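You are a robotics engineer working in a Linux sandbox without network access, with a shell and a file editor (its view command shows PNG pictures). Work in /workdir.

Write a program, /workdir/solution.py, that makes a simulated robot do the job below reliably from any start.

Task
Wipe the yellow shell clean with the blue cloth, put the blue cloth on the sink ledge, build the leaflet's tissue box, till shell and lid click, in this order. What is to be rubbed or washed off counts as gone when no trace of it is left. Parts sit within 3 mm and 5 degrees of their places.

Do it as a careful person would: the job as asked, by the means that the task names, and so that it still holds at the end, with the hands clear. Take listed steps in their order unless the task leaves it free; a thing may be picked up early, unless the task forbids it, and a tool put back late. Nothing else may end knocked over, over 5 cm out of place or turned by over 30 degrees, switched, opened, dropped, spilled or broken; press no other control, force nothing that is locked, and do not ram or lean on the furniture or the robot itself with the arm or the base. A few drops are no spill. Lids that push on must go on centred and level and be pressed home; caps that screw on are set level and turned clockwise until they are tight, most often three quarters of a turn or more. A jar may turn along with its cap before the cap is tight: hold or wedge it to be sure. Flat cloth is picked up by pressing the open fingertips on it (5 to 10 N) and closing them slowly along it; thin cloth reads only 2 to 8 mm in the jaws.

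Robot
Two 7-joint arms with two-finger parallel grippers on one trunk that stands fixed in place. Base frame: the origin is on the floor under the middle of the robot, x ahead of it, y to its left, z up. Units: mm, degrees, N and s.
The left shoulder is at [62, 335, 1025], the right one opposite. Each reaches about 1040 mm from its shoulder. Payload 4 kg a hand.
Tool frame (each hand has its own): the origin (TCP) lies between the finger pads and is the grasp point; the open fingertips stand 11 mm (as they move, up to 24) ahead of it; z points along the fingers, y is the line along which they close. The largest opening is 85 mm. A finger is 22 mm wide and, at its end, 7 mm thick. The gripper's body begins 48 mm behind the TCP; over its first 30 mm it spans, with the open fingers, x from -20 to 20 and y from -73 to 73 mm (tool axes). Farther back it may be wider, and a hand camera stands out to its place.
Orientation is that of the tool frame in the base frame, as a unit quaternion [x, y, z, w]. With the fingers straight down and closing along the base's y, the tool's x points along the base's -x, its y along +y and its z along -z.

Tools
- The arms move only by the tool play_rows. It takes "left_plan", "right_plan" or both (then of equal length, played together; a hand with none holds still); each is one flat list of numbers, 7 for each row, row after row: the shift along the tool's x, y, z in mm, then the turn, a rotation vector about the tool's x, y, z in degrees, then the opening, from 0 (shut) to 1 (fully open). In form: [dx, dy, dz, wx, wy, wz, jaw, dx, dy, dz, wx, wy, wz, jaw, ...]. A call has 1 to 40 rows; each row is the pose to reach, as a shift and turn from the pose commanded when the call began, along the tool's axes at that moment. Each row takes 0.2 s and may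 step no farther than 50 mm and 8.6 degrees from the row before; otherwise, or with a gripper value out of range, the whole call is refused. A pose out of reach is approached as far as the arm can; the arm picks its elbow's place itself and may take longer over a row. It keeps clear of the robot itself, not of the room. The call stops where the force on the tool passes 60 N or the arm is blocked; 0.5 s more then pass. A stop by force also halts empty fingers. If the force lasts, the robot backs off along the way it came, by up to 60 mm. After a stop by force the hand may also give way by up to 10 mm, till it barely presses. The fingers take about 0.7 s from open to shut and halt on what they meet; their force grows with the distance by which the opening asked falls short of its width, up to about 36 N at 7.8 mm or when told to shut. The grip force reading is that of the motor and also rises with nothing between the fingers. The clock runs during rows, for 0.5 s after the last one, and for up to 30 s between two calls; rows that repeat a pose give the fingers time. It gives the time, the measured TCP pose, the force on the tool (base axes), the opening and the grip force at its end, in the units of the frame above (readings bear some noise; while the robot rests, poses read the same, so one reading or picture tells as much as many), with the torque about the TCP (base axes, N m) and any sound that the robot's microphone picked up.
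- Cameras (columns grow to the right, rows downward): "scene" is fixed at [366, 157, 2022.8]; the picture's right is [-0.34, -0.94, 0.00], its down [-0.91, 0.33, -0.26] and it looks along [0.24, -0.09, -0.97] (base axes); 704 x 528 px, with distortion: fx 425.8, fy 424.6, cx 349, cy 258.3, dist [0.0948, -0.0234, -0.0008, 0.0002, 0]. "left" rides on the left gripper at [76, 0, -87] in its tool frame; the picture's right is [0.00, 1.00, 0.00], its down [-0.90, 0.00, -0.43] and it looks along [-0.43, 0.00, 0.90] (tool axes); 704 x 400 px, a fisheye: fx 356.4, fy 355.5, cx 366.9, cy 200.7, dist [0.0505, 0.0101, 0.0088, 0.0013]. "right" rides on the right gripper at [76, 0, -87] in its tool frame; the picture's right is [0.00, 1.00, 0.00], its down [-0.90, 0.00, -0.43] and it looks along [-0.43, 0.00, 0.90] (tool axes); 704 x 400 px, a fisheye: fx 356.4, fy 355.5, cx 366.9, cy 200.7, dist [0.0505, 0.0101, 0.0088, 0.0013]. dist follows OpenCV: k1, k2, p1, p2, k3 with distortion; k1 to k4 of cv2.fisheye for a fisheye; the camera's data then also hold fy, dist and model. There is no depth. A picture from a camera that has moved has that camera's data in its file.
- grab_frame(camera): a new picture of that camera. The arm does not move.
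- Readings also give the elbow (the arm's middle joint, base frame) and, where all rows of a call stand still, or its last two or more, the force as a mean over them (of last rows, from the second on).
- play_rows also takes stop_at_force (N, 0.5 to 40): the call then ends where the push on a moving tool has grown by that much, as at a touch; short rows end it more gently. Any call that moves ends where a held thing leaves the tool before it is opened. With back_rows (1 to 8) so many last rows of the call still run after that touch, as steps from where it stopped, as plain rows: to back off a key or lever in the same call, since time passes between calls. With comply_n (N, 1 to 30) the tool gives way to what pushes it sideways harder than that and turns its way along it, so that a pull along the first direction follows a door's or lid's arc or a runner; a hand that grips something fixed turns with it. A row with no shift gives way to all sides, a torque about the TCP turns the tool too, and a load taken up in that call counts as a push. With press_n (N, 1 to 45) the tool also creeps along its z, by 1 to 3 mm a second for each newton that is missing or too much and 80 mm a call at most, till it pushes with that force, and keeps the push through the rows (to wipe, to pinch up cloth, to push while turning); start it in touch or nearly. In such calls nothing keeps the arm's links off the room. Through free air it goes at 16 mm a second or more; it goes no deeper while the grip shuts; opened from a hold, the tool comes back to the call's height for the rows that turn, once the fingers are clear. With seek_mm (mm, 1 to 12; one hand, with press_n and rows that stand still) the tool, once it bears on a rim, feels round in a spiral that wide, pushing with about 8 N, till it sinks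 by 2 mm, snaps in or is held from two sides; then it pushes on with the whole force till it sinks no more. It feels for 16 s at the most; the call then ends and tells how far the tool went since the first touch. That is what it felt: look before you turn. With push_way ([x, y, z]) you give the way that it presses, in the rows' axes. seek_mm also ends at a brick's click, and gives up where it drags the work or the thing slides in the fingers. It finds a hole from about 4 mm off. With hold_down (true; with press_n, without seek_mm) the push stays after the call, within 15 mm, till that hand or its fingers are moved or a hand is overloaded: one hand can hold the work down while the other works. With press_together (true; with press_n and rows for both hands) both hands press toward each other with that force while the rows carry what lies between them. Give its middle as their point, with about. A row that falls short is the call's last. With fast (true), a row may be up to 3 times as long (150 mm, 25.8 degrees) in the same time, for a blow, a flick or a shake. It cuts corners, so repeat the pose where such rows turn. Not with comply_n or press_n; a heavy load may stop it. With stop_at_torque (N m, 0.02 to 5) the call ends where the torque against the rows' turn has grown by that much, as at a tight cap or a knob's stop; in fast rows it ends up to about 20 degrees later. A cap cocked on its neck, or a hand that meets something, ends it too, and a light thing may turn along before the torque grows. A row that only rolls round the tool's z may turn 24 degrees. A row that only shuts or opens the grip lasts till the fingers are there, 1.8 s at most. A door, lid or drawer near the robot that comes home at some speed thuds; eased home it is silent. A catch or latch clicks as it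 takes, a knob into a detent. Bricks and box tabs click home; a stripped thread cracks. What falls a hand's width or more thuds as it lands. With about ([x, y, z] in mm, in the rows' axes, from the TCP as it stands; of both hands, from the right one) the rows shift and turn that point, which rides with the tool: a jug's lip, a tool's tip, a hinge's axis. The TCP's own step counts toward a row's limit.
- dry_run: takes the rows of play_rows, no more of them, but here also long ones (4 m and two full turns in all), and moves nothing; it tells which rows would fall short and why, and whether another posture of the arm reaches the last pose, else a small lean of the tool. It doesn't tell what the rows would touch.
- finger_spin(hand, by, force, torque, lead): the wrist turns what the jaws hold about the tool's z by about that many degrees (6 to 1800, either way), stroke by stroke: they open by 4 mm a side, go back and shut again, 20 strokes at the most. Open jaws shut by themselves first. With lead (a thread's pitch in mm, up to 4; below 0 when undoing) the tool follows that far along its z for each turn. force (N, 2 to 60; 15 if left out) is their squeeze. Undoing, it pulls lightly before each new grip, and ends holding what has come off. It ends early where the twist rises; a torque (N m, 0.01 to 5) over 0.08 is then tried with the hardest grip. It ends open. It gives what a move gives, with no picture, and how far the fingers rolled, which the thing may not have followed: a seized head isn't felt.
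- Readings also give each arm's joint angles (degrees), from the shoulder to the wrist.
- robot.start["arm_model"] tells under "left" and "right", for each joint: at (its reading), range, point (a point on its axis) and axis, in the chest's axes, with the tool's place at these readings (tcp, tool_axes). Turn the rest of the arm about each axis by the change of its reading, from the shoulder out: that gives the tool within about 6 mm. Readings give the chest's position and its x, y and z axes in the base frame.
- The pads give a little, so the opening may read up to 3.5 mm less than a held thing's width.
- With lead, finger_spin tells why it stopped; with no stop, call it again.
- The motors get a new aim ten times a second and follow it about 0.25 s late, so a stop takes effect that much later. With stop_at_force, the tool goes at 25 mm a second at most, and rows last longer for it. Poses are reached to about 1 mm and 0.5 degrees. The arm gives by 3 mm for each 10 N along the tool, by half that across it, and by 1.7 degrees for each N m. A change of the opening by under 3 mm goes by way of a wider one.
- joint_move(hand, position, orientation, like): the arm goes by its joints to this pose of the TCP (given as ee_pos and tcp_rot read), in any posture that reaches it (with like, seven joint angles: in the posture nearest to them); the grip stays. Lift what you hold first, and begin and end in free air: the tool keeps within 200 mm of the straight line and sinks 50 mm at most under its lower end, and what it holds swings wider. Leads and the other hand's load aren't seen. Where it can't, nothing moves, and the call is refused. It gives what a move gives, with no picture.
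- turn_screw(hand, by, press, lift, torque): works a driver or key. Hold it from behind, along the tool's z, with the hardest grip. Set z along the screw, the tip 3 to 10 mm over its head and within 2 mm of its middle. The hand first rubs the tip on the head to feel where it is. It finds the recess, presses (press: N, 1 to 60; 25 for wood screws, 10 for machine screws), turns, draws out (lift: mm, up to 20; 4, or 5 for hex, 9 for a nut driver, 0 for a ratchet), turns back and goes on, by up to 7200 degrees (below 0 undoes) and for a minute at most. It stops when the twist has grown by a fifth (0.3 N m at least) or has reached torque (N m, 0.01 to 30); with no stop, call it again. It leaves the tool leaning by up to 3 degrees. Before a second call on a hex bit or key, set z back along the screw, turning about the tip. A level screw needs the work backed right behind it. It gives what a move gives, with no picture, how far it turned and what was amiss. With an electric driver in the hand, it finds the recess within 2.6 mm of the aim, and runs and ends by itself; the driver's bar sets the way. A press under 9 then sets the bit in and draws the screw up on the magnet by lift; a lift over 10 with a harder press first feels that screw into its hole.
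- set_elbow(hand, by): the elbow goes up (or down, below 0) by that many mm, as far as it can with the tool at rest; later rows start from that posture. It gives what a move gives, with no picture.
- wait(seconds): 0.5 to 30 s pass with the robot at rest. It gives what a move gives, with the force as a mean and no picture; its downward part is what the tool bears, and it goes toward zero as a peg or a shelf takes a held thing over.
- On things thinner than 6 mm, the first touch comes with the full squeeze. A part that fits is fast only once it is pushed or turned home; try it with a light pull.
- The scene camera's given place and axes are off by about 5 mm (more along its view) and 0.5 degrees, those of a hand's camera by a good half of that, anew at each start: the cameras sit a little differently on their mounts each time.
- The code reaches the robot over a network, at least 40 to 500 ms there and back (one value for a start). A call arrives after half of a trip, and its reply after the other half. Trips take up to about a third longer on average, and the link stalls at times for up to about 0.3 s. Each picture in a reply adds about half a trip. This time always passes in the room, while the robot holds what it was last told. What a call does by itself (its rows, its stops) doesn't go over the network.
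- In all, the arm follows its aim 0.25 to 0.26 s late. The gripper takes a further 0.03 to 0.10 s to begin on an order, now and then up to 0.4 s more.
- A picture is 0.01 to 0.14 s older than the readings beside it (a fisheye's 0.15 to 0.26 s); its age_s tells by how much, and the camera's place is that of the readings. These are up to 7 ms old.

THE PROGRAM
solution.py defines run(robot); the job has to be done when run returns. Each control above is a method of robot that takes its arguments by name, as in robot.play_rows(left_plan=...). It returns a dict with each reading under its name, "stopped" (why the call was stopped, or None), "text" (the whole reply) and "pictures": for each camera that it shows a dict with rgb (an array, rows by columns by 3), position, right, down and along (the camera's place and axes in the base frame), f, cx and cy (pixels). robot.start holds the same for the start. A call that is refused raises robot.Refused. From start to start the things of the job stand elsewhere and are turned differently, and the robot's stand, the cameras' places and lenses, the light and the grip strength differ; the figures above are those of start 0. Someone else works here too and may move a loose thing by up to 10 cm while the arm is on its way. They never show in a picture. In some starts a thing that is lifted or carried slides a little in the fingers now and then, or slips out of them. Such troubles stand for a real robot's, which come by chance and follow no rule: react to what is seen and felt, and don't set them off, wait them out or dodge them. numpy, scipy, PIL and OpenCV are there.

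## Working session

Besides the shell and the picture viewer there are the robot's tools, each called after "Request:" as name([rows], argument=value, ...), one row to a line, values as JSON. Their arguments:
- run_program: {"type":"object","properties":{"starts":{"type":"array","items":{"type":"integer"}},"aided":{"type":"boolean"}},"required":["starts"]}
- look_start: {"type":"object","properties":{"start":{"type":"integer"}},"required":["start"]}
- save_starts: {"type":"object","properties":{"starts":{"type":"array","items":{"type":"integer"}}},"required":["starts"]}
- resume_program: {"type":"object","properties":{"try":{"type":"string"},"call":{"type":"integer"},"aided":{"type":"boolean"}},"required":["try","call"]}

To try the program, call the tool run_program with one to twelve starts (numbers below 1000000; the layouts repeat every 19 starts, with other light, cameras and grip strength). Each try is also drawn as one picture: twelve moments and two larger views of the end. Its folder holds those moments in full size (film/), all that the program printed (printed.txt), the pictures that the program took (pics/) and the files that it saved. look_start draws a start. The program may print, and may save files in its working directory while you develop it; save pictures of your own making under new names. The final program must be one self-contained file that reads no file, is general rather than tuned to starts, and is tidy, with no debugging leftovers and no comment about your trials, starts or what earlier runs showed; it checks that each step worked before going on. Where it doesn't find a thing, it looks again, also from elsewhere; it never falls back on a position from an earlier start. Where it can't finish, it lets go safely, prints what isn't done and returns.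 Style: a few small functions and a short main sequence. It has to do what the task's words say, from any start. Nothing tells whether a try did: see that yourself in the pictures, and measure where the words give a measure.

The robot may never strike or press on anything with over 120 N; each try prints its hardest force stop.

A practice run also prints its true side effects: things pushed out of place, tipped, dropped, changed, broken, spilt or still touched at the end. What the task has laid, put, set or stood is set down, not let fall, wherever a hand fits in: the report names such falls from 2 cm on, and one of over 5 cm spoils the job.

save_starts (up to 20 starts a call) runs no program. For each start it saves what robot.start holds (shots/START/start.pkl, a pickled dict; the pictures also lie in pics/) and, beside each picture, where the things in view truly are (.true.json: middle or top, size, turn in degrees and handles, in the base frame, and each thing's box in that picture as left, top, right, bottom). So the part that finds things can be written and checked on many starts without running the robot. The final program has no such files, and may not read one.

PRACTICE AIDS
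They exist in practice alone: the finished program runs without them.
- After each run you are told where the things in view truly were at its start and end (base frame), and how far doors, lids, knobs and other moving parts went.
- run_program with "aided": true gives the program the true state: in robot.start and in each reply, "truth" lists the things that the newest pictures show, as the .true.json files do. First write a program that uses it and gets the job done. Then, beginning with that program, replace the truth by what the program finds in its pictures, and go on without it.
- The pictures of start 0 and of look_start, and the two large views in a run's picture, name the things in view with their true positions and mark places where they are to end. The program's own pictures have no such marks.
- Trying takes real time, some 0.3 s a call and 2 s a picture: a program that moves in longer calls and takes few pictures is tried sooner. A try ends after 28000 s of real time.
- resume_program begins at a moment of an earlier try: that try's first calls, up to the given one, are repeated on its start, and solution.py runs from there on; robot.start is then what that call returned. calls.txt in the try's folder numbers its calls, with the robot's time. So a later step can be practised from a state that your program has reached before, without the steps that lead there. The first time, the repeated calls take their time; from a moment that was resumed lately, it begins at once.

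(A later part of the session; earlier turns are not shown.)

Request:
run_program(starts=[114,117,120,122,123,2,11,13,16], aided=true)

```text
start 114: the program ran to its end; ended at 709 s after 385 calls; force stops 0; side effects: slim pot on the floor; picture: runs/030_start114/film.png
truly, at the start (base frame, mm): blue cloth middle [544.0, -503.0, 856.0], its own corners [[495.0, -390.0, 851.0], [497.0, -408.0, 860.0], [511.0, -393.0, 857.0], [509.0, -398.0, 855.0]], 27% lying open; yellow shell middle [713.0, -266.0, 889.0], turned -162.0 degrees; sink ledge top [537.0, -535.0, 850.0], turned -90.0 degrees; green box base middle [759.0, -96.0, 859.0], turned 157.0 degrees; slim tissue pack middle [676.0, 114.0, 876.0], turned -15.0 degrees; steel press frame middle [550.0, 381.0, 880.0], turned -89.0 degrees; green divider middle [607.0, 255.0, 894.0], turned -89.0 degrees; toothpick pot middle [555.0, -155.0, 897.0], turned -89.0 degrees; quilted lid middle [648.0, 383.0, 879.0], turned -89.0 degrees
truly, at the end (base frame, mm): blue cloth middle [544.0, -503.0, 856.0], its own corners [[495.0, -390.0, 851.0], [497.0, -408.0, 860.0], [511.0, -393.0, 857.0], [509.0, -398.0, 855.0]], 27% lying open; yellow shell middle [638.0, -174.0, 886.0], turned -141.0 degrees; sink ledge top [537.0, -535.0, 850.0], turned -90.0 degrees; green box base middle [579.0, -12.0, 859.0], turned -105.0 degrees; slim tissue pack middle [583.0, 11.0, 882.0], turned -107.0 degrees; steel press frame middle [581.0, 12.0, 916.0], turned 71.0 degrees; green divider middle [607.0, 255.0, 894.0], turned -89.0 degrees; toothpick pot middle [16.0, -289.0, 17.0], turned 161.0 degrees; quilted lid middle [648.0, 383.0, 879.0], turned -89.0 degrees; pine parts board middle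 [650.0, 348.0, 861.0], turned -89.0 degrees
truly, parts that move: towel dispenser cover turns from 0 (shut) to 80 (open) degrees: 0 at the start, 0 to 0 on the way, 0 at the end
tissue pack: it slipped out of the fingers; trying again
steel frame: it slipped out of the fingers; trying again
yellow shell: it slipped out of the fingers; trying again
FAILED yellow shell the yellow shell is not to be seen
Stopped: the yellow shell is not to be seen. Not done: building the box.

start 117: the program ran to its end; ended at 1245 s after 779 calls; force stops 0; side effects: none; picture: runs/030_start117/film.png
truly, at the start (base frame, mm): blue cloth middle [394.0, -453.0, 856.0], its own corners [[345.0, -340.0, 851.0], [347.0, -358.0, 860.0], [361.0, -343.0, 857.0], [359.0, -348.0, 855.0]], 27% lying open; yellow shell middle [405.0, -165.0, 889.0], turned -72.0 degrees; sink ledge top [387.0, -485.0, 850.0], turned -90.0 degrees; green box base middle [609.0, -106.0, 859.0], turned -6.0 degrees; slim tissue pack middle [614.0, 298.0, 884.0], turned 6.0 degrees; steel press frame middle [410.0, 440.0, 880.0], turned -90.0 degrees; green divider middle [465.0, 313.0, 894.0], turned -90.0 degrees; toothpick pot middle [618.0, -10.0, 897.0], turned -28.0 degrees; quilted lid middle [508.0, 440.0, 879.0], turned -90.0 degrees; pine parts board middle [510.0, 405.0, 861.0], turned -90.0 degrees
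truly, at the end (base frame, mm): blue cloth middle [394.0, -453.0, 856.0], its own corners [[345.0, -340.0, 851.0], [347.0, -358.0, 860.0], [361.0, -343.0, 857.0], [359.0, -348.0, 855.0]], 27% lying open; yellow shell middle [492.0, -154.0, 889.0], turned 32.0 degrees; sink ledge top [387.0, -485.0, 850.0], turned -90.0 degrees; green box base middle [471.0, 47.0, 859.0], turned 105.0 degrees; slim tissue pack middle [477.0, 24.0, 882.0], turned -75.0 degrees; steel press frame middle [477.0, 24.0, 916.0], turned -75.0 degrees; green divider middle [465.0, 313.0, 894.0], turned -90.0 degrees; toothpick pot middle [618.0, -10.0, 897.0], turned -28.0 degrees; quilted lid middle [508.0, 440.0, 879.0], turned -90.0 degrees; pine parts board middle [510.0, 405.0, 861.0], turned -90.0 degrees; sponge middle [705.0, 445.0, 866.0]; sink plug middle [660.0, 580.0, 873.0], turned -90.0 degrees
truly, parts that move: soap pump slides from 0 (shut) to 14 (open) mm: -0 at the start, -0 to -0 on the way, -0 at the end
tissue pack: it slipped out of the fingers; trying again
steel frame: it slipped out of the fingers; trying again
steel frame: it is not where it was; trying again
steel frame: it slipped out of the fingers; trying again
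yellow shell: it slipped out of the fingers; trying again
yellow shell: it would not go in; trying again
yellow shell: it would not go in; trying again
yellow shell: it slipped out of the fingers; trying again
FAILED yellow shell too long
Stopped: too long. Not done: building the box.

start 120: the program ran to its end; ended at 600 s after 310 calls; force stops 0; side effects: none; picture: runs/030_start120/film.png
truly, at the start (base frame, mm): blue cloth middle [594.0, -553.0, 856.0], its own corners [[545.0, -440.0, 851.0], [547.0, -458.0, 860.0], [561.0, -443.0, 857.0], [559.0, -448.0, 855.0]], 27% lying open; yellow shell middle [671.0, -224.0, 889.0], turned -164.0 degrees; sink ledge top [587.0, -585.0, 850.0], turned -90.0 degrees; green box base middle [733.0, 55.0, 859.0], turned 162.0 degrees; slim tissue pack middle [810.0, 340.0, 884.0], turned -90.0 degrees; steel press frame middle [610.0, 340.0, 880.0], turned -90.0 degrees; green divider middle [665.0, 213.0, 894.0], turned -90.0 degrees; toothpick pot middle [665.0, -357.0, 897.0], turned -80.0 degrees; quilted lid middle [708.0, 340.0, 879.0], turned -90.0 degrees
truly, at the end (base frame, mm): blue cloth middle [594.0, -553.0, 856.0], its own corners [[545.0, -440.0, 851.0], [547.0, -458.0, 860.0], [561.0, -443.0, 857.0], [559.0, -448.0, 855.0]], 27% lying open; yellow shell middle [703.0, -26.0, 886.0], turned -117.0 degrees; sink ledge top [587.0, -585.0, 850.0], turned -90.0 degrees; green box base middle [596.0, 42.0, 859.0], turned -90.0 degrees; slim tissue pack middle [590.0, 65.0, 882.0], turned 91.0 degrees; steel press frame middle [612.0, 189.0, 862.0], turned 158.0 degrees; green divider middle [669.0, 213.0, 894.0], turned -90.0 degrees; toothpick pot middle [665.0,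 -357.0, 897.0], turned -80.0 degrees; quilted lid middle [708.0, 340.0, 879.0], turned -90.0 degrees; pine parts board middle [710.0, 305.0, 861.0], turned -90.0 degrees
truly, parts that move: towel dispenser cover turns from 0 (shut) to 80 (open) degrees: 0 at the start, 0 to 0 on the way, 0 at the end; soap pump slides from 0 (shut) to 14 (open) mm: -0 at the start, -0 to -0 on the way, -0 at the end
green base: it slipped out of the fingers; trying again
tissue pack: it slipped out of the fingers; trying again
steel frame: it slipped out of the fingers; trying again
steel frame: the grasp missed; trying again
FAILED steel frame the place of the steel frame is out of reach
yellow shell: it slipped out of the fingers; trying again
FAILED yellow shell the yellow shell is not to be seen
Stopped: the yellow shell is not to be seen. Not done: building the box.

start 122: the program ran to its end; ended at 598 s after 318 calls; force stops 0; side effects: none; picture: runs/030_start122/film.png
truly, at the start (base frame, mm): blue cloth middle [444.0, -553.0, 856.0], its own corners [[395.0, -440.0, 851.0], [397.0, -458.0, 860.0], [411.0, -443.0, 857.0], [409.0, -448.0, 855.0]], 27% lying open; yellow shell middle [567.0, -326.0, 889.0], turned -106.0 degrees; sink ledge top [437.0, -585.0, 850.0], turned -90.0 degrees; green box base middle [570.0, -6.0, 859.0], turned 53.0 degrees; slim tissue pack middle [642.0, 332.0, 884.0], turned -91.0 degrees; steel press frame middle [442.0, 336.0, 880.0], turned -91.0 degrees; green divider middle [494.0, 208.0, 894.0], turned -91.0 degrees; toothpick pot middle [708.0, -316.0, 897.0], turned 48.0 degrees; quilted lid middle [540.0, 334.0, 879.0], turned -91.0 degrees; pine parts board middle [541.0, 299.0, 861.0], turned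 -91.0 degrees
truly, at the end (base frame, mm): blue cloth middle [444.0, -553.0, 856.0], its own corners [[395.0, -440.0, 851.0], [397.0, -458.0, 860.0], [411.0, -443.0, 857.0], [409.0, -448.0, 855.0]], 27% lying open; yellow shell middle [573.0, -191.0, 886.0], turned 25.0 degrees; sink ledge top [437.0, -585.0, 850.0], turned -90.0 degrees; green box base middle [570.0, -6.0, 859.0], turned 53.0 degrees; slim tissue pack middle [555.0, -26.0, 882.0], turned -127.0 degrees; steel press frame middle [556.0, -24.0, 916.0], turned -127.0 degrees; green divider middle [494.0, 208.0, 894.0], turned -91.0 degrees; toothpick pot middle [708.0, -316.0, 897.0], turned 48.0 degrees; quilted lid middle [540.0, 334.0, 879.0], turned -91.0 degrees; pine parts board middle [541.0, 299.0, 861.0], turned -91.0 degrees; sink plug middle [710.0, 480.0, 873.0], turned -90.0 degrees
truly, parts that move: soap pump slides from 0 (shut) to 14 (open) mm: -0 at the start, -0 to -0 on the way, -0 at the end
tissue pack: it slipped out of the fingers; trying again
steel frame: it slipped out of the fingers; trying again
yellow shell: it slipped out of the fingers; trying again
FAILED yellow shell the yellow shell is not to be seen
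Stopped: the yellow shell is not to be seen. Not done: building the box.

start 123: the program ran to its end; ended at 817 s after 473 calls; force stops 0; side effects: none; picture: runs/030_start123/film.png
truly, at the start (base frame, mm): blue cloth middle [394.0, -403.0, 856.0], its own corners [[345.0, -290.0, 851.0], [347.0, -308.0, 860.0], [361.0, -293.0, 857.0], [359.0, -298.0, 855.0]], 27% lying open; yellow shell middle [493.0, -109.0, 889.0], turned -75.0 degrees; sink ledge top [387.0, -435.0, 850.0], turned -90.0 degrees; green box base middle [511.0, 101.0, 859.0], turned -173.0 degrees; slim tissue pack middle [457.0, 253.0, 876.0], turned 76.0 degrees; steel press frame middle [410.0, 490.0, 880.0], turned -90.0 degrees; green divider middle [465.0, 363.0, 894.0], turned -90.0 degrees; toothpick pot middle [623.0, -160.0, 897.0], turned -17.0 degrees; quilted lid middle [508.0, 490.0, 879.0], turned -90.0 degrees; pine parts board middle [510.0, 455.0, 861.0], turned -90.0 degrees
truly, at the end (base frame, mm): blue cloth middle [394.0, -403.0, 856.0], its own corners [[345.0, -290.0, 851.0], [347.0, -308.0, 860.0], [361.0, -293.0, 857.0], [359.0, -298.0, 855.0]], 27% lying open; yellow shell middle [575.0, -58.0, 924.0], turned -141.0 degrees; sink ledge top [387.0, -435.0, 850.0], turned -90.0 degrees; green box base middle [591.0, 69.0, 859.0], turned 135.0 degrees; slim tissue pack middle [608.0, 53.0, 882.0], turned -45.0 degrees; steel press frame middle [609.0, 53.0, 916.0], turned 136.0 degrees; green divider middle [465.0, 363.0, 894.0], turned -90.0 degrees; toothpick pot middle [623.0, -160.0, 897.0], turned -17.0 degrees; quilted lid middle [508.0, 490.0, 879.0], turned -90.0 degrees; pine parts board middle [510.0, 455.0, 861.0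], turned -90.0 degrees; sponge middle [705.0, 495.0, 866.0]; sink plug middle [660.0, 630.0, 873.0], turned -90.0 degrees
tissue pack: it slipped out of the fingers; trying again
steel frame: it slipped out of the fingers; trying again
steel frame: the grasp missed; trying again
yellow shell: it slipped out of the fingers; trying again
FAILED yellow shell the yellow shell is not to be seen
Stopped: the yellow shell is not to be seen. Not done: building the box.

start 2: the program ran to its end; ended at 768 s after 408 calls; force stops 0; side effects: none; picture: runs/030_start2/film.png
truly, at the start (base frame, mm): blue cloth middle [444.0, -503.0, 856.0], its own corners [[395.0, -390.0, 851.0], [397.0, -408.0, 860.0], [411.0, -393.0, 857.0], [409.0, -398.0, 855.0]], 27% lying open; yellow shell middle [493.0, -199.0, 889.0], turned 94.0 degrees; sink ledge top [437.0, -535.0, 850.0], turned -90.0 degrees; green box base middle [737.0, -251.0, 859.0], turned 64.0 degrees; slim tissue pack middle [535.0, 71.0, 876.0], turned 125.0 degrees; steel press frame middle [447.0, 333.0, 880.0], turned -90.0 degrees; green divider middle [502.0, 206.0, 894.0], turned -90.0 degrees; toothpick pot middle [594.0, -80.0, 897.0], turned -123.0 degrees; quilted lid middle [545.0, 333.0, 879.0], turned -90.0 degrees; pine parts board middle [547.0, 298.0, 861.0], turned -90.0 degrees
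truly, at the end (base frame, mm): blue cloth middle [444.0, -503.0, 856.0], its own corners [[395.0, -390.0, 851.0], [397.0, -408.0, 860.0], [411.0, -393.0, 857.0], [409.0, -398.0, 855.0]], 27% lying open; yellow shell middle [493.0, -199.0, 889.0], turned 94.0 degrees; sink ledge top [437.0, -535.0, 850.0], turned -90.0 degrees; green box base middle [525.0, 31.0, 859.0], turned 30.0 degrees; slim tissue pack middle [504.0, 19.0, 882.0], turned -150.0 degrees; steel press frame middle [447.0, 333.0, 880.0], turned -90.0 degrees; green divider middle [502.0, 206.0, 894.0], turned -90.0 degrees; toothpick pot middle [594.0, -80.0, 897.0], turned -123.0 degrees; quilted lid middle [545.0, 333.0, 879.0], turned -90.0 degrees; pine parts board middle [547.0, 298.0, 861.0], turned -90.0 degrees; sink plug middle [710.0, 530.0, 873.0], turned -90.0 degrees
truly, parts that move: towel dispenser cover turns from 0 (shut) to 80 (open) degrees: 0 at the start, 0 to 0 on the way, 0 at the end
tissue pack: it is not where it was; trying again
tissue pack: it slipped out of the fingers; trying again
tissue pack: it is not in its place; trying again
tissue pack: it is not where it was; trying again
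tissue pack: it is not in its place; trying again
tissue pack: it is not where it was; trying again
tissue pack: it is not where it was; trying again
tissue pack: it is not where it was; trying again
FAILED tissue pack the tissue pack could not be handled
Stopped: the tissue pack could not be handled. Not done: building the box.

start 11: the program ran to its end; ended at 990 s after 658 calls; force stops 0; side effects: none; picture: runs/030_start11/film.png
truly, at the start (base frame, mm): blue cloth middle [394.0, -403.0, 856.0], its own corners [[345.0, -290.0, 851.0], [347.0, -308.0, 860.0], [361.0, -293.0, 857.0], [359.0, -298.0, 855.0]], 27% lying open; yellow shell middle [445.0, -183.0, 889.0], turned 74.0 degrees; sink ledge top [387.0, -435.0, 850.0], turned -90.0 degrees; green box base middle [563.0, 34.0, 859.0], turned -4.0 degrees; slim tissue pack middle [609.0, 217.0, 876.0], turned -48.0 degrees; steel press frame middle [410.0, 490.0, 880.0], turned -90.0 degrees; green divider middle [465.0, 363.0, 894.0], turned -90.0 degrees; toothpick pot middle [566.0, -182.0, 897.0], turned 179.0 degrees; quilted lid middle [508.0, 490.0, 879.0], turned -90.0 degrees; pine parts board middle [510.0, 455.0, 861.0], turned -90.0 degrees
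truly, at the end (base frame, mm): blue cloth middle [394.0, -403.0, 856.0], its own corners [[345.0, -290.0, 851.0], [347.0, -308.0, 860.0], [361.0, -293.0, 857.0], [359.0, -298.0, 855.0]], 27% lying open; yellow shell middle [472.0, 184.0, 889.0], turned -2.0 degrees; sink ledge top [387.0, -435.0, 850.0], turned -90.0 degrees; green box base middle [557.0, 35.0, 859.0], turned -4.0 degrees; slim tissue pack middle [533.0, 37.0, 882.0], turned -4.0 degrees; steel press frame middle [534.0, 37.0, 916.0], turned 176.0 degrees; green divider middle [465.0, 363.0, 894.0], turned -90.0 degrees; toothpick pot middle [481.0, -255.0, 867.0], turned -169.0 degrees; quilted lid middle [508.0, 490.0, 879.0], turned -90.0 degrees; pine parts board middle [510.0, 455.0, 861.0], turned -90.0 degrees; sponge middle [705.0, 495.0, 866.0]; sink plug middle [660.0, 630.0, 873.0], turned -90.0 degrees
truly, parts that move: towel dispenser cover turns from 0 (shut) to 80 (open) degrees: 0 at the start, 0 to 0 on the way, 0 at the end
tissue pack: it slipped out of the fingers; trying again
steel frame: it slipped out of the fingers; trying again
steel frame: it slipped out of the fingers; trying again
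yellow shell: it slipped out of the fingers; trying again
yellow shell: it would not go in; trying again
yellow shell: it would not go in; trying again
FAILED yellow shell too long
Stopped: too long. Not done: building the box.

start 13: the program ran to its end; ended at 616 s after 326 calls; force stops 0; side effects: none; picture: runs/030_start13/film.png
truly, at the start (base frame, mm): blue cloth middle [544.0, -403.0, 856.0], its own corners [[495.0, -290.0, 851.0], [497.0, -308.0, 860.0], [511.0, -293.0, 857.0], [509.0, -298.0, 855.0]], 27% lying open; yellow shell middle [539.0, 66.0, 889.0], turned 88.0 degrees; sink ledge top [537.0, -435.0, 850.0], turned -90.0 degrees; green box base middle [705.0, 62.0, 859.0], turned 43.0 degrees; slim tissue pack middle [804.0, 308.0, 881.0], turned 118.0 degrees; steel press frame middle [542.0, 465.0, 880.0], turned -90.0 degrees; green divider middle [596.0, 338.0, 894.0], turned -90.0 degrees; toothpick pot middle [709.0, -119.0, 897.0], turned -28.0 degrees; quilted lid middle [640.0, 465.0, 879.0], turned -90.0 degrees; pine parts board middle [641.0, 430.0, 861.0], turned -90.0 degrees
truly, at the end (base frame, mm): blue cloth middle [544.0, -403.0, 856.0], its own corners [[495.0, -290.0, 851.0], [497.0, -308.0, 860.0], [511.0, -293.0, 857.0], [509.0, -298.0, 855.0]], 27% lying open; yellow shell middle [539.0, 66.0, 889.0], turned 88.0 degrees; sink ledge top [537.0, -435.0, 850.0], turned -90.0 degrees; green box base middle [682.0, 128.0, 859.0], turned 90.0 degrees; slim tissue pack middle [801.0, 192.0, 878.0], turned 114.0 degrees; steel press frame middle [542.0, 465.0, 880.0], turned -90.0 degrees; green divider middle [596.0, 338.0, 894.0], turned -90.0 degrees; toothpick pot middle [709.0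, -119.0, 897.0], turned -28.0 degrees; quilted lid middle [640.0, 465.0, 879.0], turned -90.0 degrees; pine parts board middle [641.0, 430.0, 861.0], turned -90.0 degrees
truly, parts that move: towel dispenser cover turns from 0 (shut) to 80 (open) degrees: 0 at the start, 0 to 0 on the way, 0 at the end; soap pump slides from 0 (shut) to 14 (open) mm: -0 at the start, -0 to -0 on the way, -0 at the end
tissue pack: it slipped out of the fingers; trying again
tissue pack: it is not where it was; trying again
tissue pack: it is not where it was; trying again
tissue pack: the grasp missed; trying again
tissue pack: it is not where it was; trying again
tissue pack: it is not where it was; trying again
tissue pack: it is not where it was; trying again
tissue pack: it is not where it was; trying again
FAILED tissue pack the tissue pack could not be handled
Stopped: the tissue pack could not be handled. Not done: building the box.

start 16: the program ran to its end; ended at 1715 s after 885 calls; force stops 0; side effects: none; picture: runs/030_start16/film.png
truly, at the start (base frame, mm): blue cloth middle [444.0, -353.0, 856.0], its own corners [[395.0, -240.0, 851.0], [397.0, -258.0, 860.0], [411.0, -243.0, 857.0], [409.0, -248.0, 855.0]], 27% lying open; yellow shell middle [566.0, -107.0, 889.0], turned 85.0 degrees; sink ledge top [437.0, -385.0, 850.0], turned -90.0 degrees; green box base middle [617.0, 170.0, 859.0], turned 142.0 degrees; slim tissue pack middle [646.0, 536.0, 884.0], turned -85.0 degrees; steel press frame middle [447.0, 518.0, 880.0], turned -85.0 degrees; green divider middle [513.0, 397.0, 894.0], turned -85.0 degrees; toothpick pot middle [435.0, 104.0, 897.0], turned -118.0 degrees; quilted lid middle [544.0, 527.0, 879.0], turned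 -85.0 degrees; pine parts board middle [549.0, 492.0, 861.0], turned -85.0 degrees
truly, at the end (base frame, mm): blue cloth middle [444.0, -353.0, 856.0], its own corners [[395.0, -240.0, 851.0], [397.0, -258.0, 860.0], [411.0, -243.0, 857.0], [409.0, -248.0, 855.0]], 27% lying open; yellow shell middle [617.0, 171.0, 895.0], turned 142.0 degrees; sink ledge top [437.0, -385.0, 850.0], turned -90.0 degrees; green box base middle [617.0, 171.0, 859.0], turned 142.0 degrees; slim tissue pack middle [637.0, 156.0, 882.0], turned 142.0 degrees; steel press frame middle [637.0, 156.0, 916.0], turned 142.0 degrees; green divider middle [561.0, 213.0, 890.0], turned 8.0 degrees; toothpick pot middle [529.0, 38.0, 897.0], turned 29.0 degrees; quilted lid middle [637.0, 156.0, 935.0], turned 142.0 degrees; pine parts board middle [549.0, 492.0, 861.0], turned -85.0 degrees
truly, parts that move: towel dispenser cover turns from 0 (shut) to 80 (open) degrees: 0 at the start, 0 to 0 on the way, 0 at the end; soap pump slides from 0 (shut) to 14 (open) mm: -0 at the start, -0 to -0 on the way, -0 at the end
tissue pack: it slipped out of the fingers; trying again
steel frame: it slipped out of the fingers; trying again
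yellow shell: it slipped out of the fingers; trying again
green divider: it slipped out of the fingers; trying again
FAILED green divider the green divider is not to be seen
toothpick pot: it slipped out of the fingers; trying again
toothpick pot: it would not go in; trying again
toothpick pot: it would not go in; trying again
toothpick pot: it would not go in; trying again
toothpick pot: it would not go in; trying again
FAILED toothpick pot too long
quilted lid: it slipped out of the fingers; trying again
quilted lid: something is in the way; trying again
```

```bash
cd /workdir; cp -r src src_030; wc -l src/*; cat mk.sh; cat lf.sh; cat sm.sh; ls runs | tail -12
```

```text
  239 src/a_parts.py
  242 src/b_vision.py
  165 src/c_arm.py
  777 src/d_job.py
 1423 total
#!/bin/bash
# mk.sh [extra files]: builds solution.py
cd /workdir; { cat src/a_parts.py; echo; cat src/b_vision.py; echo; cat src/c_arm.py; echo; cat src/d_job.py; for f in "$@"; do cat dev/$f.py; done; } > solution.py; python3 -c "import solution"
#!/bin/bash
# lf.sh RUN pattern [n]: filtered log from pattern
sed -n "/$2/,\$p" runs/$1/log.txt | grep -v "= inspect\|find \|let_go\|mend_box\|  bring\|= press" | cut -c1-${4:-140} | head -${3:-60}
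#!/bin/bash
# sm.sh RUN : setbacks, slides, moved things and end offsets of each start
for d in /workdir/runs/$1_start*; do echo "== ${d##*start} $(grep -h END $d/log.txt | sed 's/.*END//; s/true off seat//; s/tilt 0//; s/yaw -\?0//; s/  */ /g; s/ \]/]/g; s/\[ /[/g' | tr -d '\n' | sed 's/  */ /g')"
grep -h '!!\|~SLID\|~stop\|Traceback\|= marks\|pop\|take_cloth' $d/log.txt | sed 's/  */ /g; s/ w \[.*//' | cut -c1-${2:-110}; done
029_start121
029_start122
029_start123
030_start11
030_start114
030_start117
030_start120
030_start122
030_start123
030_start13
030_start16
030_start2
```

```bash
cd /workdir; cat src/a_parts.py src/b_vision.py
```

```text
"""Wipe the shell, lay the cloth on the sink ledge and build the slim tissue box.

Poses are 4 x 4 matrices in the base frame, in mm and degrees. A part's origin is the middle
of its underside and its x runs along it; on base and shell, +x is the pot's end.
"""
import contextlib
import copy
import itertools
import re

import cv2
import numpy as np
from numpy.linalg import inv, norm
from scipy.ndimage import maximum_filter1d
from scipy.spatial.transform import Rotation

COUNTER = 850.0
DOWN = np.diag([1.0, -1.0, -1.0, 1.0])


class Setback(Exception):
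    """A step did not work; a fresh look and another try may mend it."""

    def __init__(self, reason, dropped_at=None):
        super().__init__(reason)
        self.dropped_at = dropped_at


class GiveUp(Exception):
    """A step failed in all of its tries."""


# ---------------------------------------------------------------- geometry

def shift(x=0.0, y=0.0, z=0.0):
    pose = np.eye(4)
    pose[:3, 3] = x, y, z
    return pose


def turn(x=0.0, y=0.0, z=0.0):
    pose = np.eye(4)
    pose[:3, :3] = cv2.Rodrigues(np.radians([x, y, z]))[0]
    return pose


def nudge(numbers):
    return shift(*numbers[:3]) @ turn(*numbers[3:])


def rotvec(pose):
    return Rotation.from_matrix(pose[:3, :3]).as_rotvec(degrees=True)


def yaw_of(pose):
    return np.degrees(np.arctan2(pose[1, 0] - pose[0, 1], pose[0, 0] + pose[1, 1]))


def tilt_of(pose):
    return np.degrees(np.arccos(np.clip(pose[2, 2], -1, 1)))


def levelled(pose):
    return shift(*pose[:3, 3]) @ turn(z=yaw_of(pose))


def on_counter(pose):
    return shift(*pose[:2, 3], COUNTER) @ turn(z=yaw_of(pose))


def distance(a, b):
    return norm(a[:3, 3] - b[:3, 3])


def apply(poses, points):
    return points @ np.swapaxes(poses[..., :3, :3], -1, -2) + poses[..., None, :3, 3]


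def grid(*axes):
    return np.stack(np.meshgrid(*axes, indexing='ij'), -1).astype(float)


def level_poses(rows):
    """One pose for each row of x, y, z and yaw."""
    poses = np.tile(np.eye(4), (len(rows), 1, 1))
    poses[:, :3, 3] = rows[:, :3]
    poses[:, :3, :3] = Rotation.from_euler('z', rows[:, 3:], degrees=True).as_matrix()
    return poses


def fingertip(opening):
    """How far the fingertips stand ahead of the TCP."""
    return np.interp(opening, [17, 35, 51, 68, 85], [24.3, 23.1, 20.6, 16.8, 11])


# ---------------------------------------------------------------- the parts

# The normals of the two faces that meet at an edge, each as (upward, outward). An edge shows
# where just one of them faces the camera, so that RIM and HOLE always do.
TOP, FOOT, INNER_FOOT = ((1, 0), (0, 1)), ((-1, 0), (0, 1)), ((-1, 0), (0, -1))
RIM, HOLE = ((1, 0), (-1, 0.05)), ((1, 0), (-1, -0.05))


def edge(corners, z, kind=RIM):
    """Points on a level line that runs anticlockwise: place, direction and both normals."""
    corners = np.c_[corners, np.full(len(corners), float(z))]
    along = np.r_[0, np.cumsum(norm(np.diff(corners, axis=0), axis=1))]
    count = max(int(along[-1] / 4), 1)
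    steps = (np.arange(count) + 0.5) * along[-1] / count
    before, place, after = (np.stack([np.interp(steps + d, along, c) for c in corners.T], 1)
                            for d in (-0.3, 0, 0.3))
    direction = (after - before) / norm(after - before, axis=1, keepdims=True)
    normals = [out * np.cross(direction, [0, 0, 1]) + [0, 0, up] for up, out in kind]
    return np.stack([place, direction, *normals], 1)


def oblong(length, width, radius=0.1):
    angle = np.radians(np.arange(0, 360, 90)[:, None] + np.linspace(0, 90, 9))
    x = np.c_[[1, -1, -1, 1]] * (length / 2 - radius) + radius * np.cos(angle)
    y = np.c_[[1, 1, -1, -1]] * (width / 2 - radius) + radius * np.sin(angle)
    return np.c_[x.ravel(), y.ravel()][np.r_[:36, 0]]


def oval(length, width, x=0):
    angle = np.radians(np.arange(0, 361, 6))
    return np.c_[x + length / 2 * np.cos(angle), width / 2 * np.sin(angle)]


def upright(edges):
    """Stands level edges up in the plane of x and z."""
    return edges[..., [0, 2, 1]]


def barrel(radius, heights):
    """The sides of an upright cylinder."""
    spoke = lambda angle: turn(z=angle)[:3, 0]
    return np.array([[radius * spoke(a) + [0, 0, z], [0, 0, 1], spoke(a - 9), spoke(a + 9)]
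                     for a in range(0, 360, 18) for z in heights])


class Grip:
    """A way to hold a part, fingers down, with the TCP at a point of it or at its mirror image.

    width: what the jaws then read.  jaws: their opening to take and to leave the part.
    """

    def __init__(self, point, width, jaws, yaw=0):
        self.width, self.jaws = width, jaws
        self.holds = [turn(z=side) @ shift(*point) @ turn(z=yaw + flip) @ DOWN
                      for side in ((0, 180) if point[1] or yaw else (0,)) for flip in (0, 180)]


class Part:
    """What a part looks like, how it is held and where it belongs in the box.

    colour: its chroma at the points of patch.  sign: edges that only its +x end has.
    grip: how it is built in.  pinch: how it is taken out of a tight or slanting place.
    spins: turns that leave it the same.  mouth: how far above its seat it can catch.
    """

    def __init__(self, name, size, colour, patch, edges, grip, pinch=None, seat=None,
                 mouth=0, spins=(0, 180), yaws=range(0, 180, 9), sign=None, clicks=False):
        self.name, self.size, self.colour = name, np.array(size, float), np.array(colour)
        self.patch, self.edges = patch[::max(len(patch) // 12, 1)], np.concatenate(edges)
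        self.grip, self.pinch = grip, pinch or grip
        self.seat, self.mouth, self.clicks = seat, mouth, clicks
        self.spins, self.yaws, self.sign = spins, yaws, sign
        self.body = grid(*(np.linspace(-s / 2, s / 2, int(s / 20) + 2) for s in size[:2]),
                         [0, size[2]]).reshape(-1, 3)
        self.room = [(-self.size / 2 - (20, 45, 300), self.size / 2 + (20, 45, 300))]
        self.twin = self.tipping = self.lift = None

    def grip_at(self, hold):
        return self.grip if any(hold is usual for usual in self.grip.holds) else self.pinch

    def fallen(self, colour, edges, grip):
        """Makes the part's twin: the same thing lying on its side, with its top toward +x."""
        width, depth, height = self.size
        tipping = shift(-height / 2, 0, depth / 2) @ turn(y=90) @ turn(z=90)
        tip = lambda e: e @ tipping[:3, :3].T + np.outer([1, 0, 0, 0], tipping[:3, 3])
        self.twin = Part(self.name, (height, width, depth), colour, tip(self.patch),
                         [tip(e) for e in (self.edges, *edges)], grip, spins=(0,), yaws=range(0, 360, 9))
        self.twin.twin, self.twin.tipping = self, tipping
        return self.twin

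    def overturned(self, lift, grip, pinch):
        """Makes a flat part's twin: it lies upside down and looks the same, but higher by lift."""
        rise = np.outer([1, 0, 0, 0], [0, 0, lift])
        self.twin = Part(self.name, self.size, self.colour, self.patch + rise, [self.edges + rise],
                         grip, pinch)
        self.twin.twin, self.twin.tipping, self.lift = self, shift(z=self.size[2]) @ turn(x=180), lift


DIVIDER_OUTLINE = [(32.4, 14), (32.4, 50.5), (20, 50.5), (19.7, 67), (17, 70),
                   (-17, 70), (-19.7, 67), (-20, 50.5), (-32.4, 50.5), (-32.4, 14)]
BASE = Part('green base', (209, 81, 18), (-0.62, -0.33), edge(oblong(185, 55), 12),
            [edge(oblong(208.6, 80.7, 12.7), 17.9, TOP)],
            Grip((0, 38.7, 32), 3.5, (26, 16)), seat=shift(), spins=(0,),
            sign=np.concatenate([edge(oval(38.6, 38.6, 75.5), 10.3),
                                 edge([(47.5, -20), (47.5, 20)], 10.3)]))
PACK = Part('tissue pack', (136, 57, 52), (-0.19, 0.03), edge(oblong(115, 40), 52),
            [edge(oblong(134.1, 55, 5.2), 49.4), edge(oval(86.9, 22.8), 52.1, HOLE)],
            Grip((0, 0, 38), 57, (85, 68)), seat=shift(-23.3, 0, 6), mouth=5)
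FRAME = Part('steel frame', (132, 56, 17), (0.03, -0.04), edge(oblong(122, 42), 3),
             [edge(oblong(131.7, 55.1), 2.5)]
             + [edge(side * np.array([(45, 14.2), (-45, 14.2)]), 2.6, HOLE) for side in (-1, 1)],
             Grip((0, 0, 11), 56, (70, 66)), Grip((55, 0, 28), 2, (20, 16), 90),
             seat=shift(-23.3, 0, 58), mouth=6)
SHELL = Part('yellow shell', (200, 72, 78), (0.13, -0.38), edge(oblong(197, 69, 6), 78),
             [edge(oblong(199.9, 71.7, 8.1), 77.5), edge(oblong(194.2, 65.9, 5.2), 78, HOLE),
              edge(oblong(199.4, 71.4, 8), 0, FOOT), edge(oblong(194, 66, 5), 0, INNER_FOOT)],
             Grip((0, 0, 55), 72, (85, 85)), Grip((0, 34.5, 60), 3.5, (26, 16)),
             seat=shift(0, 0, 6), mouth=12, spins=(0,), clicks=True,
             sign=np.concatenate([upright(edge([(x, 12), (x, 68)], y))
                                  for x in (47.3, 56.4) for y in (-28, 28)]))
DIVIDER = Part('green divider', (65, 3, 70), (-0.33, -0.33), upright(edge(oblong(30, 24) + (0, 48), 0)),
               [upright(edge(DIVIDER_OUTLINE, 1.4, TOP)), upright(edge(DIVIDER_OUTLINE, -1.4, FOOT))],
               Grip((0, 0, 78), 3, (20, 7)), seat=shift(51.8, 0, 6) @ turn(z=90), mouth=78)
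POT = Part('toothpick pot', (34, 34, 94), (0.65, -0.15), edge(oval(24, 24), 87),
           [edge(oval(33.5, 33.5), 90.5, TOP), edge(oval(34.2, 34.2), 72.6, FOOT),
            edge(oval(33.3, 33.3), 1, FOOT), barrel(16.8, range(10, 90, 10))],
           Grip((0, 0, 90), 34, (42, 39)), seat=shift(75.5, 0, 6), mouth=5,
           spins=range(0, 360, 30), yaws=[0])
LID = Part('quilted lid', (150, 72, 14), (0.05, -0.115), edge(oblong(120, 48), 14),
           [edge(oblong(149.7, 72.1, 7.7), 13.4, TOP), edge(oblong(149.8, 71.6, 7.7), 5.8, FOOT),
            edge(oblong(86, 23.3, 11.6), 13.4, HOLE)],
           Grip((0, 0, 22), 72, (85, 85)), Grip((0, 23.8, 28), 24, (38, 34)),
           seat=shift(-25, 0, 78), mouth=6, clicks=True)
FALLEN_POT = POT.fallen(POT.colour, [], Grip((-12, 0, 27), 34, (56, 48)))
FALLEN_DIVIDER = DIVIDER.fallen(BASE.colour,
                                [upright(edge([(-32.4, 14), (-32.4, 0), (32.4, 0), (32.4, 14)], 0))],
                                Grip((-7, 0, 15), 65, (76, 74)))
FRAME.overturned(14.5, Grip((40, 0, 29), 56, (70, 66)), Grip((0, 21, 34), 13.5, (26, 22)))
LID.overturned(-5.8, Grip((40, 0, 17), 72, (85, 85)), Grip((0, 23.8, 24), 24, (38, 34)))
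PARTS = (BASE, PACK, FRAME, SHELL, DIVIDER, POT, LID)
CLOTH = 'blue cloth'
ON_BOARD = (DIVIDER, LID, FRAME)


# ---------------------------------------------------------------- seeing

def chroma(rgb):
    log = np.log(rgb.astype(np.float32) + 25)
    return log[..., ::2] - log[..., 1:2]


def likeness(colour, wanted):
    return np.exp(-((colour - wanted) ** 2).sum(-1) / (0.04 + 0.45 * norm(wanted)) ** 2)


class Camera:
    """A hand's camera: its pose on the tool and the chroma that it gives to the grey counter."""

    def __init__(self, picture, tool):
        pose = shift(*picture['position'])
        u, _, v = np.linalg.svd(np.array([picture[k] for k in ('right', 'down', 'along')]).T)
        pose[:3, :3] = u @ v
        self.mount, self.white = inv(tool) @ pose, np.zeros(2, np.float32)


class View:
    """A picture from a hand's fisheye camera. Pixels are complex: column + 1j * row."""

    def __init__(self, picture, camera, tool, opening):
        self.camera, self.tool = camera, tool
        self.rgb = cv2.GaussianBlur(picture['rgb'].astype(np.float32), (0, 0), 0.7)
        self.focus = picture['f'], 1j * picture['fy'], picture['cx'] + 1j * picture['cy']
        self.lens = np.r_[picture['dist'][::-1], 1].tolist()
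        self.clear = np.zeros(self.rgb.shape[:2], np.uint8)
        self.clear[3:-3, 3:-3] = 1
        inner, tip = opening / 2 - 1, fingertip(opening) + 1
        finger = (inner, tip), (inner + 10, tip), (inner, -45), (opening / 4 + 55, -45)
        for side in (-1, 1):
            self.hide(apply(tool, np.array([(x, side * y, z) for x in (-12, 12) for y, z in finger])))

    def hide(self, points):
        """Leaves out of account what lies behind a body with these corners."""
        pixels = self.project(points)
        cv2.fillConvexPoly(self.clear, cv2.convexHull(np.int32(np.c_[pixels.real, pixels.imag])), 0)

    def without(self, bodies):
        view = copy.copy(self)
        view.clear = self.clear.copy()
        for points in bodies:
            view.hide(points)
        return view

    def project(self, points):
        seen = apply(inv(self.tool @ self.camera.mount), points).astype(np.float32)
        x, y, z = np.moveaxis(seen, -1, 0)
        radius = np.hypot(x, y) + 1e-6
        angle = np.minimum(np.arctan2(radius, z), 1.5)
        scale = angle / radius * np.polyval(self.lens, angle ** 2)
        return scale * x * self.focus[0] + scale * y * self.focus[1] + self.focus[2]

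    def shows(self, points):
        return lookup(self.clear, self.project(points)).mean()

    def colours(self, pixels):
        return cv2.remap(self.rgb, np.float32(pixels.real), np.float32(pixels.imag),
                         cv2.INTER_CUBIC, borderMode=cv2.BORDER_REPLICATE).clip(0)

    def tinted(self, rgb, colour):
        return likeness(chroma(rgb) - self.camera.white, colour)

    def trace(self, edges, poses):
        """Where edges fall in the picture, their normals there, and which of them show."""
        pixels = self.project(apply(poses, edges[:, 0]))
        way = self.project(apply(poses, edges[:, 0] + edges[:, 1])) - pixels
        sight = apply(inv(poses), (self.tool @ self.camera.mount)[None, :3, 3]) - edges[:, 0]
        outline = (sight * edges[:, 2]).sum(-1) * (sight * edges[:, 3]).sum(-1) < 0
        return pixels, 1j * way / (abs(way) + 1e-9), outline & (lookup(self.clear, pixels) > 0)

    def grain(self, blur):
        """The direction of the picture's edges about each pixel, as a doubled angle."""
        tones = np.dstack([chroma(self.rgb), 0.6 * np.log(self.rgb.mean(2) + 30)])
        slope = (cv2.Sobel(tones, -1, 1, 0) + 1j * cv2.Sobel(tones, -1, 0, 1)) / 8
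        square = (slope ** 2).sum(-1)
        square /= abs(square) + 0.02 ** 2
        soft = cv2.GaussianBlur(np.dstack([square.real, square.imag, abs(square)]), (0, 0), blur)
        return (soft[..., 0] + 1j * soft[..., 1]) / (soft[..., 2] + 0.5 / blur)

    def match(self, part, pose, reach):
        """The picture's edge next to each edge point of the part, with a weight for each."""
        pixels, normal, shown = self.trace(part.edges, pose)
        outside = self.project(apply(pose, part.edges[:, [0, 2, 3]].sum(1))) - pixels
        normal *= np.where((outside * normal.conj()).real < 0, -1, 1)
        steps = np.arange(-2 * reach - 2, 2 * reach + 2.1, 0.25)
        profile = sum(self.colours(pixels[:, None] + normal[:, None] * (steps + aside))
                      for aside in (-1j, 0, 1j)) / 3
        change = profile[:, 11:-5] - profile[:, 5:-11]
        slope = norm(change - 0.6 * change.mean(2, keepdims=True), axis=2) / self.rgb.mean()
        tint, steps = self.tinted(profile, part.colour), steps[8:-8]
        peak = (slope > np.roll(slope, 1, 1)) & (slope >= np.roll(slope, -1, 1))
        peak[:, [0, -1]] = False
        merit = (peak * slope / (slope + 0.08) * (0.15 + (tint[:, :-16] - tint[:, 16:]).clip(0))
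                 * np.exp(-0.5 * (steps / reach) ** 2))
        best = np.clip(merit.argmax(1), 1, len(steps) - 2)
        before, top, after = (slope[np.arange(len(best)), best + i] for i in (-1, 0, 1))
        fine = np.clip((after - before) / np.maximum(2 * top - before - after, 1e-9), -1, 1) / 8
        weight = shown * merit.any(1) * np.clip(top / 0.03 - 0.5, 0, 1)
        return pixels + normal * (steps[best] + fine), normal, weight


def lookup(image, pixels):
    rows = np.clip(pixels.imag + 0.5, 0, image.shape[0] - 1).astype(int)
    return image[rows, np.clip(pixels.real + 0.5, 0, image.shape[1] - 1).astype(int)]


# How far a fit may shift and turn a part along and about its own axes, then the camera.
SLIDING = (30, 30, 0, 0, 0, 20)
LEVEL = (30, 30, 5, 0, 0, 20)
LOOSE = (30, 30, 8, 6, 6, 20)
HELD = (1.5, 0.3, 5, 0, 1.5, 0.3)
HELD_ASKEW = (1.5, 2, 5, 3, 1.5, 0.3)
MOUNT = (5, 5, 10, 1, 1, 1)


def fit(part, views, guess, freedom, reaches=(6, 4, 2.5, 1.5, 1)):
    """Lays the part's edges on those of the pictures; twelve freedoms also calibrate the camera."""
    camera, mount = views[0].camera, views[0].camera.mount
    free = np.flatnonzero(freedom)
    stiffness = np.array(freedom, float)[free] ** -2
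    numbers = np.zeros(12)

    def errors(numbers, found):
        camera.mount = mount @ nudge(numbers[6:])
        points = apply(guess @ nudge(numbers[:6]), part.edges[:, 0])
        return np.concatenate([((view.project(points) - pixels) * normal.conj()).real * weight
                               for view, (pixels, normal, weight) in zip(views, found)])

    for reach in reaches:
        found = [view.match(part, guess @ nudge(numbers[:6]), reach) for view in views]
        error = errors(numbers, found)
        slopes = np.stack([(errors(numbers + d, found) - error) / 0.05
                           for d in 0.05 * np.eye(12)[free]], 1)
        for _ in range(3):
            trust = slopes.T / (1 + (2.5 * error / reach) ** 2)
            numbers[free] -= np.linalg.solve(trust @ slopes + np.diag(stiffness),
                                             trust @ error + stiffness * numbers[free])
            error = errors(numbers, found)
    return guess @ nudge(numbers[:6])


def agreement(part, views, pose):
    """The share of the part's edges that the pictures bear out; its ends count as much as its sides."""
    kinds = np.array([abs(part.edges[:, 1, 0]) > 0.7, abs(part.edges[:, 1, 0]) <= 0.7], float)
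    borne_out, shown = 1, 4
    for view in views:
        pixels, _, visible = view.trace(part.edges, pose)
        found, _, weight = view.match(part, pose, 1.5)
        borne_out += kinds @ (weight * (abs(found - pixels) < 1.2))
        shown += kinds @ visible
    return np.sqrt(np.prod(borne_out / shown))


def best_fit(part, views, guesses, freedom):
    fits = [fit(part, views, guess, freedom) for guess in guesses]
    return max(fits, key=lambda pose: agreement(part, views, pose))


def along_grain(edges, views, poses, blur):
    """How well edges follow the pictures' grain, for each of many poses."""
    total, count = np.zeros((2, len(poses)))
    for view in views:
        grain = view.grain(blur)
        for chunk in np.array_split(np.arange(len(poses)), len(poses) // 2000 + 1):
            pixels, normal, shown = view.trace(edges, poses[chunk])
            total[chunk] += (shown * (lookup(grain, pixels) * normal.conj() ** 2).real).sum(1)
            count[chunk] += shown.sum(1)
    return total / (count + 8)


def in_colour(part, views, poses, blur):
    """How well the pictures show the part's colour, for each of many poses."""
    total, count = np.zeros((2, len(poses)))
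    points = apply(poses, part.patch[:, 0])
    for view in views:
        tint = cv2.dilate(view.tinted(view.rgb, part.colour), np.ones((blur + 1, blur + 1)))
        pixels = view.project(points)
        total += lookup(view.clear * tint, pixels).sum(1)
        count += lookup(view.clear, pixels).sum(1)
    return total / (count + 2)


def search(part, views, low, high, heights):
    """The likeliest pose of a part between two corners of the counter, from coarse to fine."""
    rows = grid(*(np.arange(a, b, 10) for a, b in zip(low, high)), heights, part.yaws).reshape(-1, 4)
    edges = part.edges if part.name == POT.name else part.edges[::len(part.edges) // 56 + 1]
    dice = np.random.default_rng(0)
    rounds = (5, (9, 9, 1, 8), 200, 4), (3, (12, 12, 1, 15), 60, 2), (2, (25, 25, 20, 45), 6, 0)
    for blur, cell, keep, spread in rounds:
        colour = in_colour(part, views, level_poses(rows), blur)
        rows, colour = (a[np.argsort(-colour)[:15000]] for a in (rows, colour))
        rows = rows[np.argsort(-along_grain(edges, views, level_poses(rows), blur) * np.sqrt(colour))]
        rows = rows[np.sort(np.unique(rows // cell, axis=0, return_index=True)[1])[:keep]]
        if spread:
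            rows = np.repeat(rows, 30, 0) + dice.normal(size=(30 * keep, 4)) * spread * [1, 1, 0, 0.8]
    slants = (-18, 0, 18) if part is FALLEN_DIVIDER else (0,)
    guesses = [pose @ turn(y=slant) for pose in level_poses(rows) for slant in slants]
    return best_fit(part, views, guesses, LOOSE)


def oriented(part, views, pose):
    """The pose, turned so that the base's ring or the shell's grooves are at +x."""
    if part.sign is None:
        return pose
    both = np.array([pose, pose @ turn(z=180)])
    return both[along_grain(part.sign, views, both, 2).argmax()]


def cloth_in(view):
    """A level pose in the thick of the blue cloth, with y along it, or None."""
    points = grid(*(c + np.arange(-400, 400, 4) for c in view.tool[:2, 3]), [COUNTER + 8])[:, :, 0]
    pixels = view.project(points)
    blue = (chroma(view.colours(pixels)) - view.camera.white)[..., 1] * lookup(view.clear, pixels)
    blue = cv2.GaussianBlur(np.float32(blue * (points[..., 1] < 100)), (0, 0), 2)
    depth = cv2.distanceTransform(np.uint8(blue > max(blue.max() / 2, 0.12)), cv2.DIST_L2, 5)
    if depth.max() < 6.5:
        return None
    _, blobs = cv2.connectedComponents(np.uint8(depth > 2))
    blob = blobs == blobs.flat[depth.argmax()]
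    across = np.linalg.eigh(np.cov(points[blob][:, :2].T))[1][:, 0]
    middle = np.average(points[blob], 0, depth[blob] ** 2)
    return shift(*middle) @ turn(z=np.degrees(np.arctan(across[1] / (across[0] + 1e-9))))


def darkness(view, points):
    """How much darker than round about, both across and upward, each point of a grid looks."""
    pixels = view.project(points)
    tone = cv2.blur(np.log(view.colours(pixels).mean(2) + 10), (1, 7))
    upward, across = (cv2.morphologyEx(tone, cv2.MORPH_BLACKHAT, np.ones(size))
                      for size in ((35, 1), (1, 17)))
    dark = np.minimum(upward, across)
    return cv2.dilate(dark * lookup(view.clear, pixels), np.ones((3, 3)))


def marks_in(views, face):
    """The points of the shell's -y wall that are dark from every side, unlike its reflections."""
    points = grid(np.arange(-88, 89), [-36], np.arange(7, 73))[:, 0]
    return points[np.min([darkness(view, apply(face, points)) for view in views], 0) > 0.11]
```

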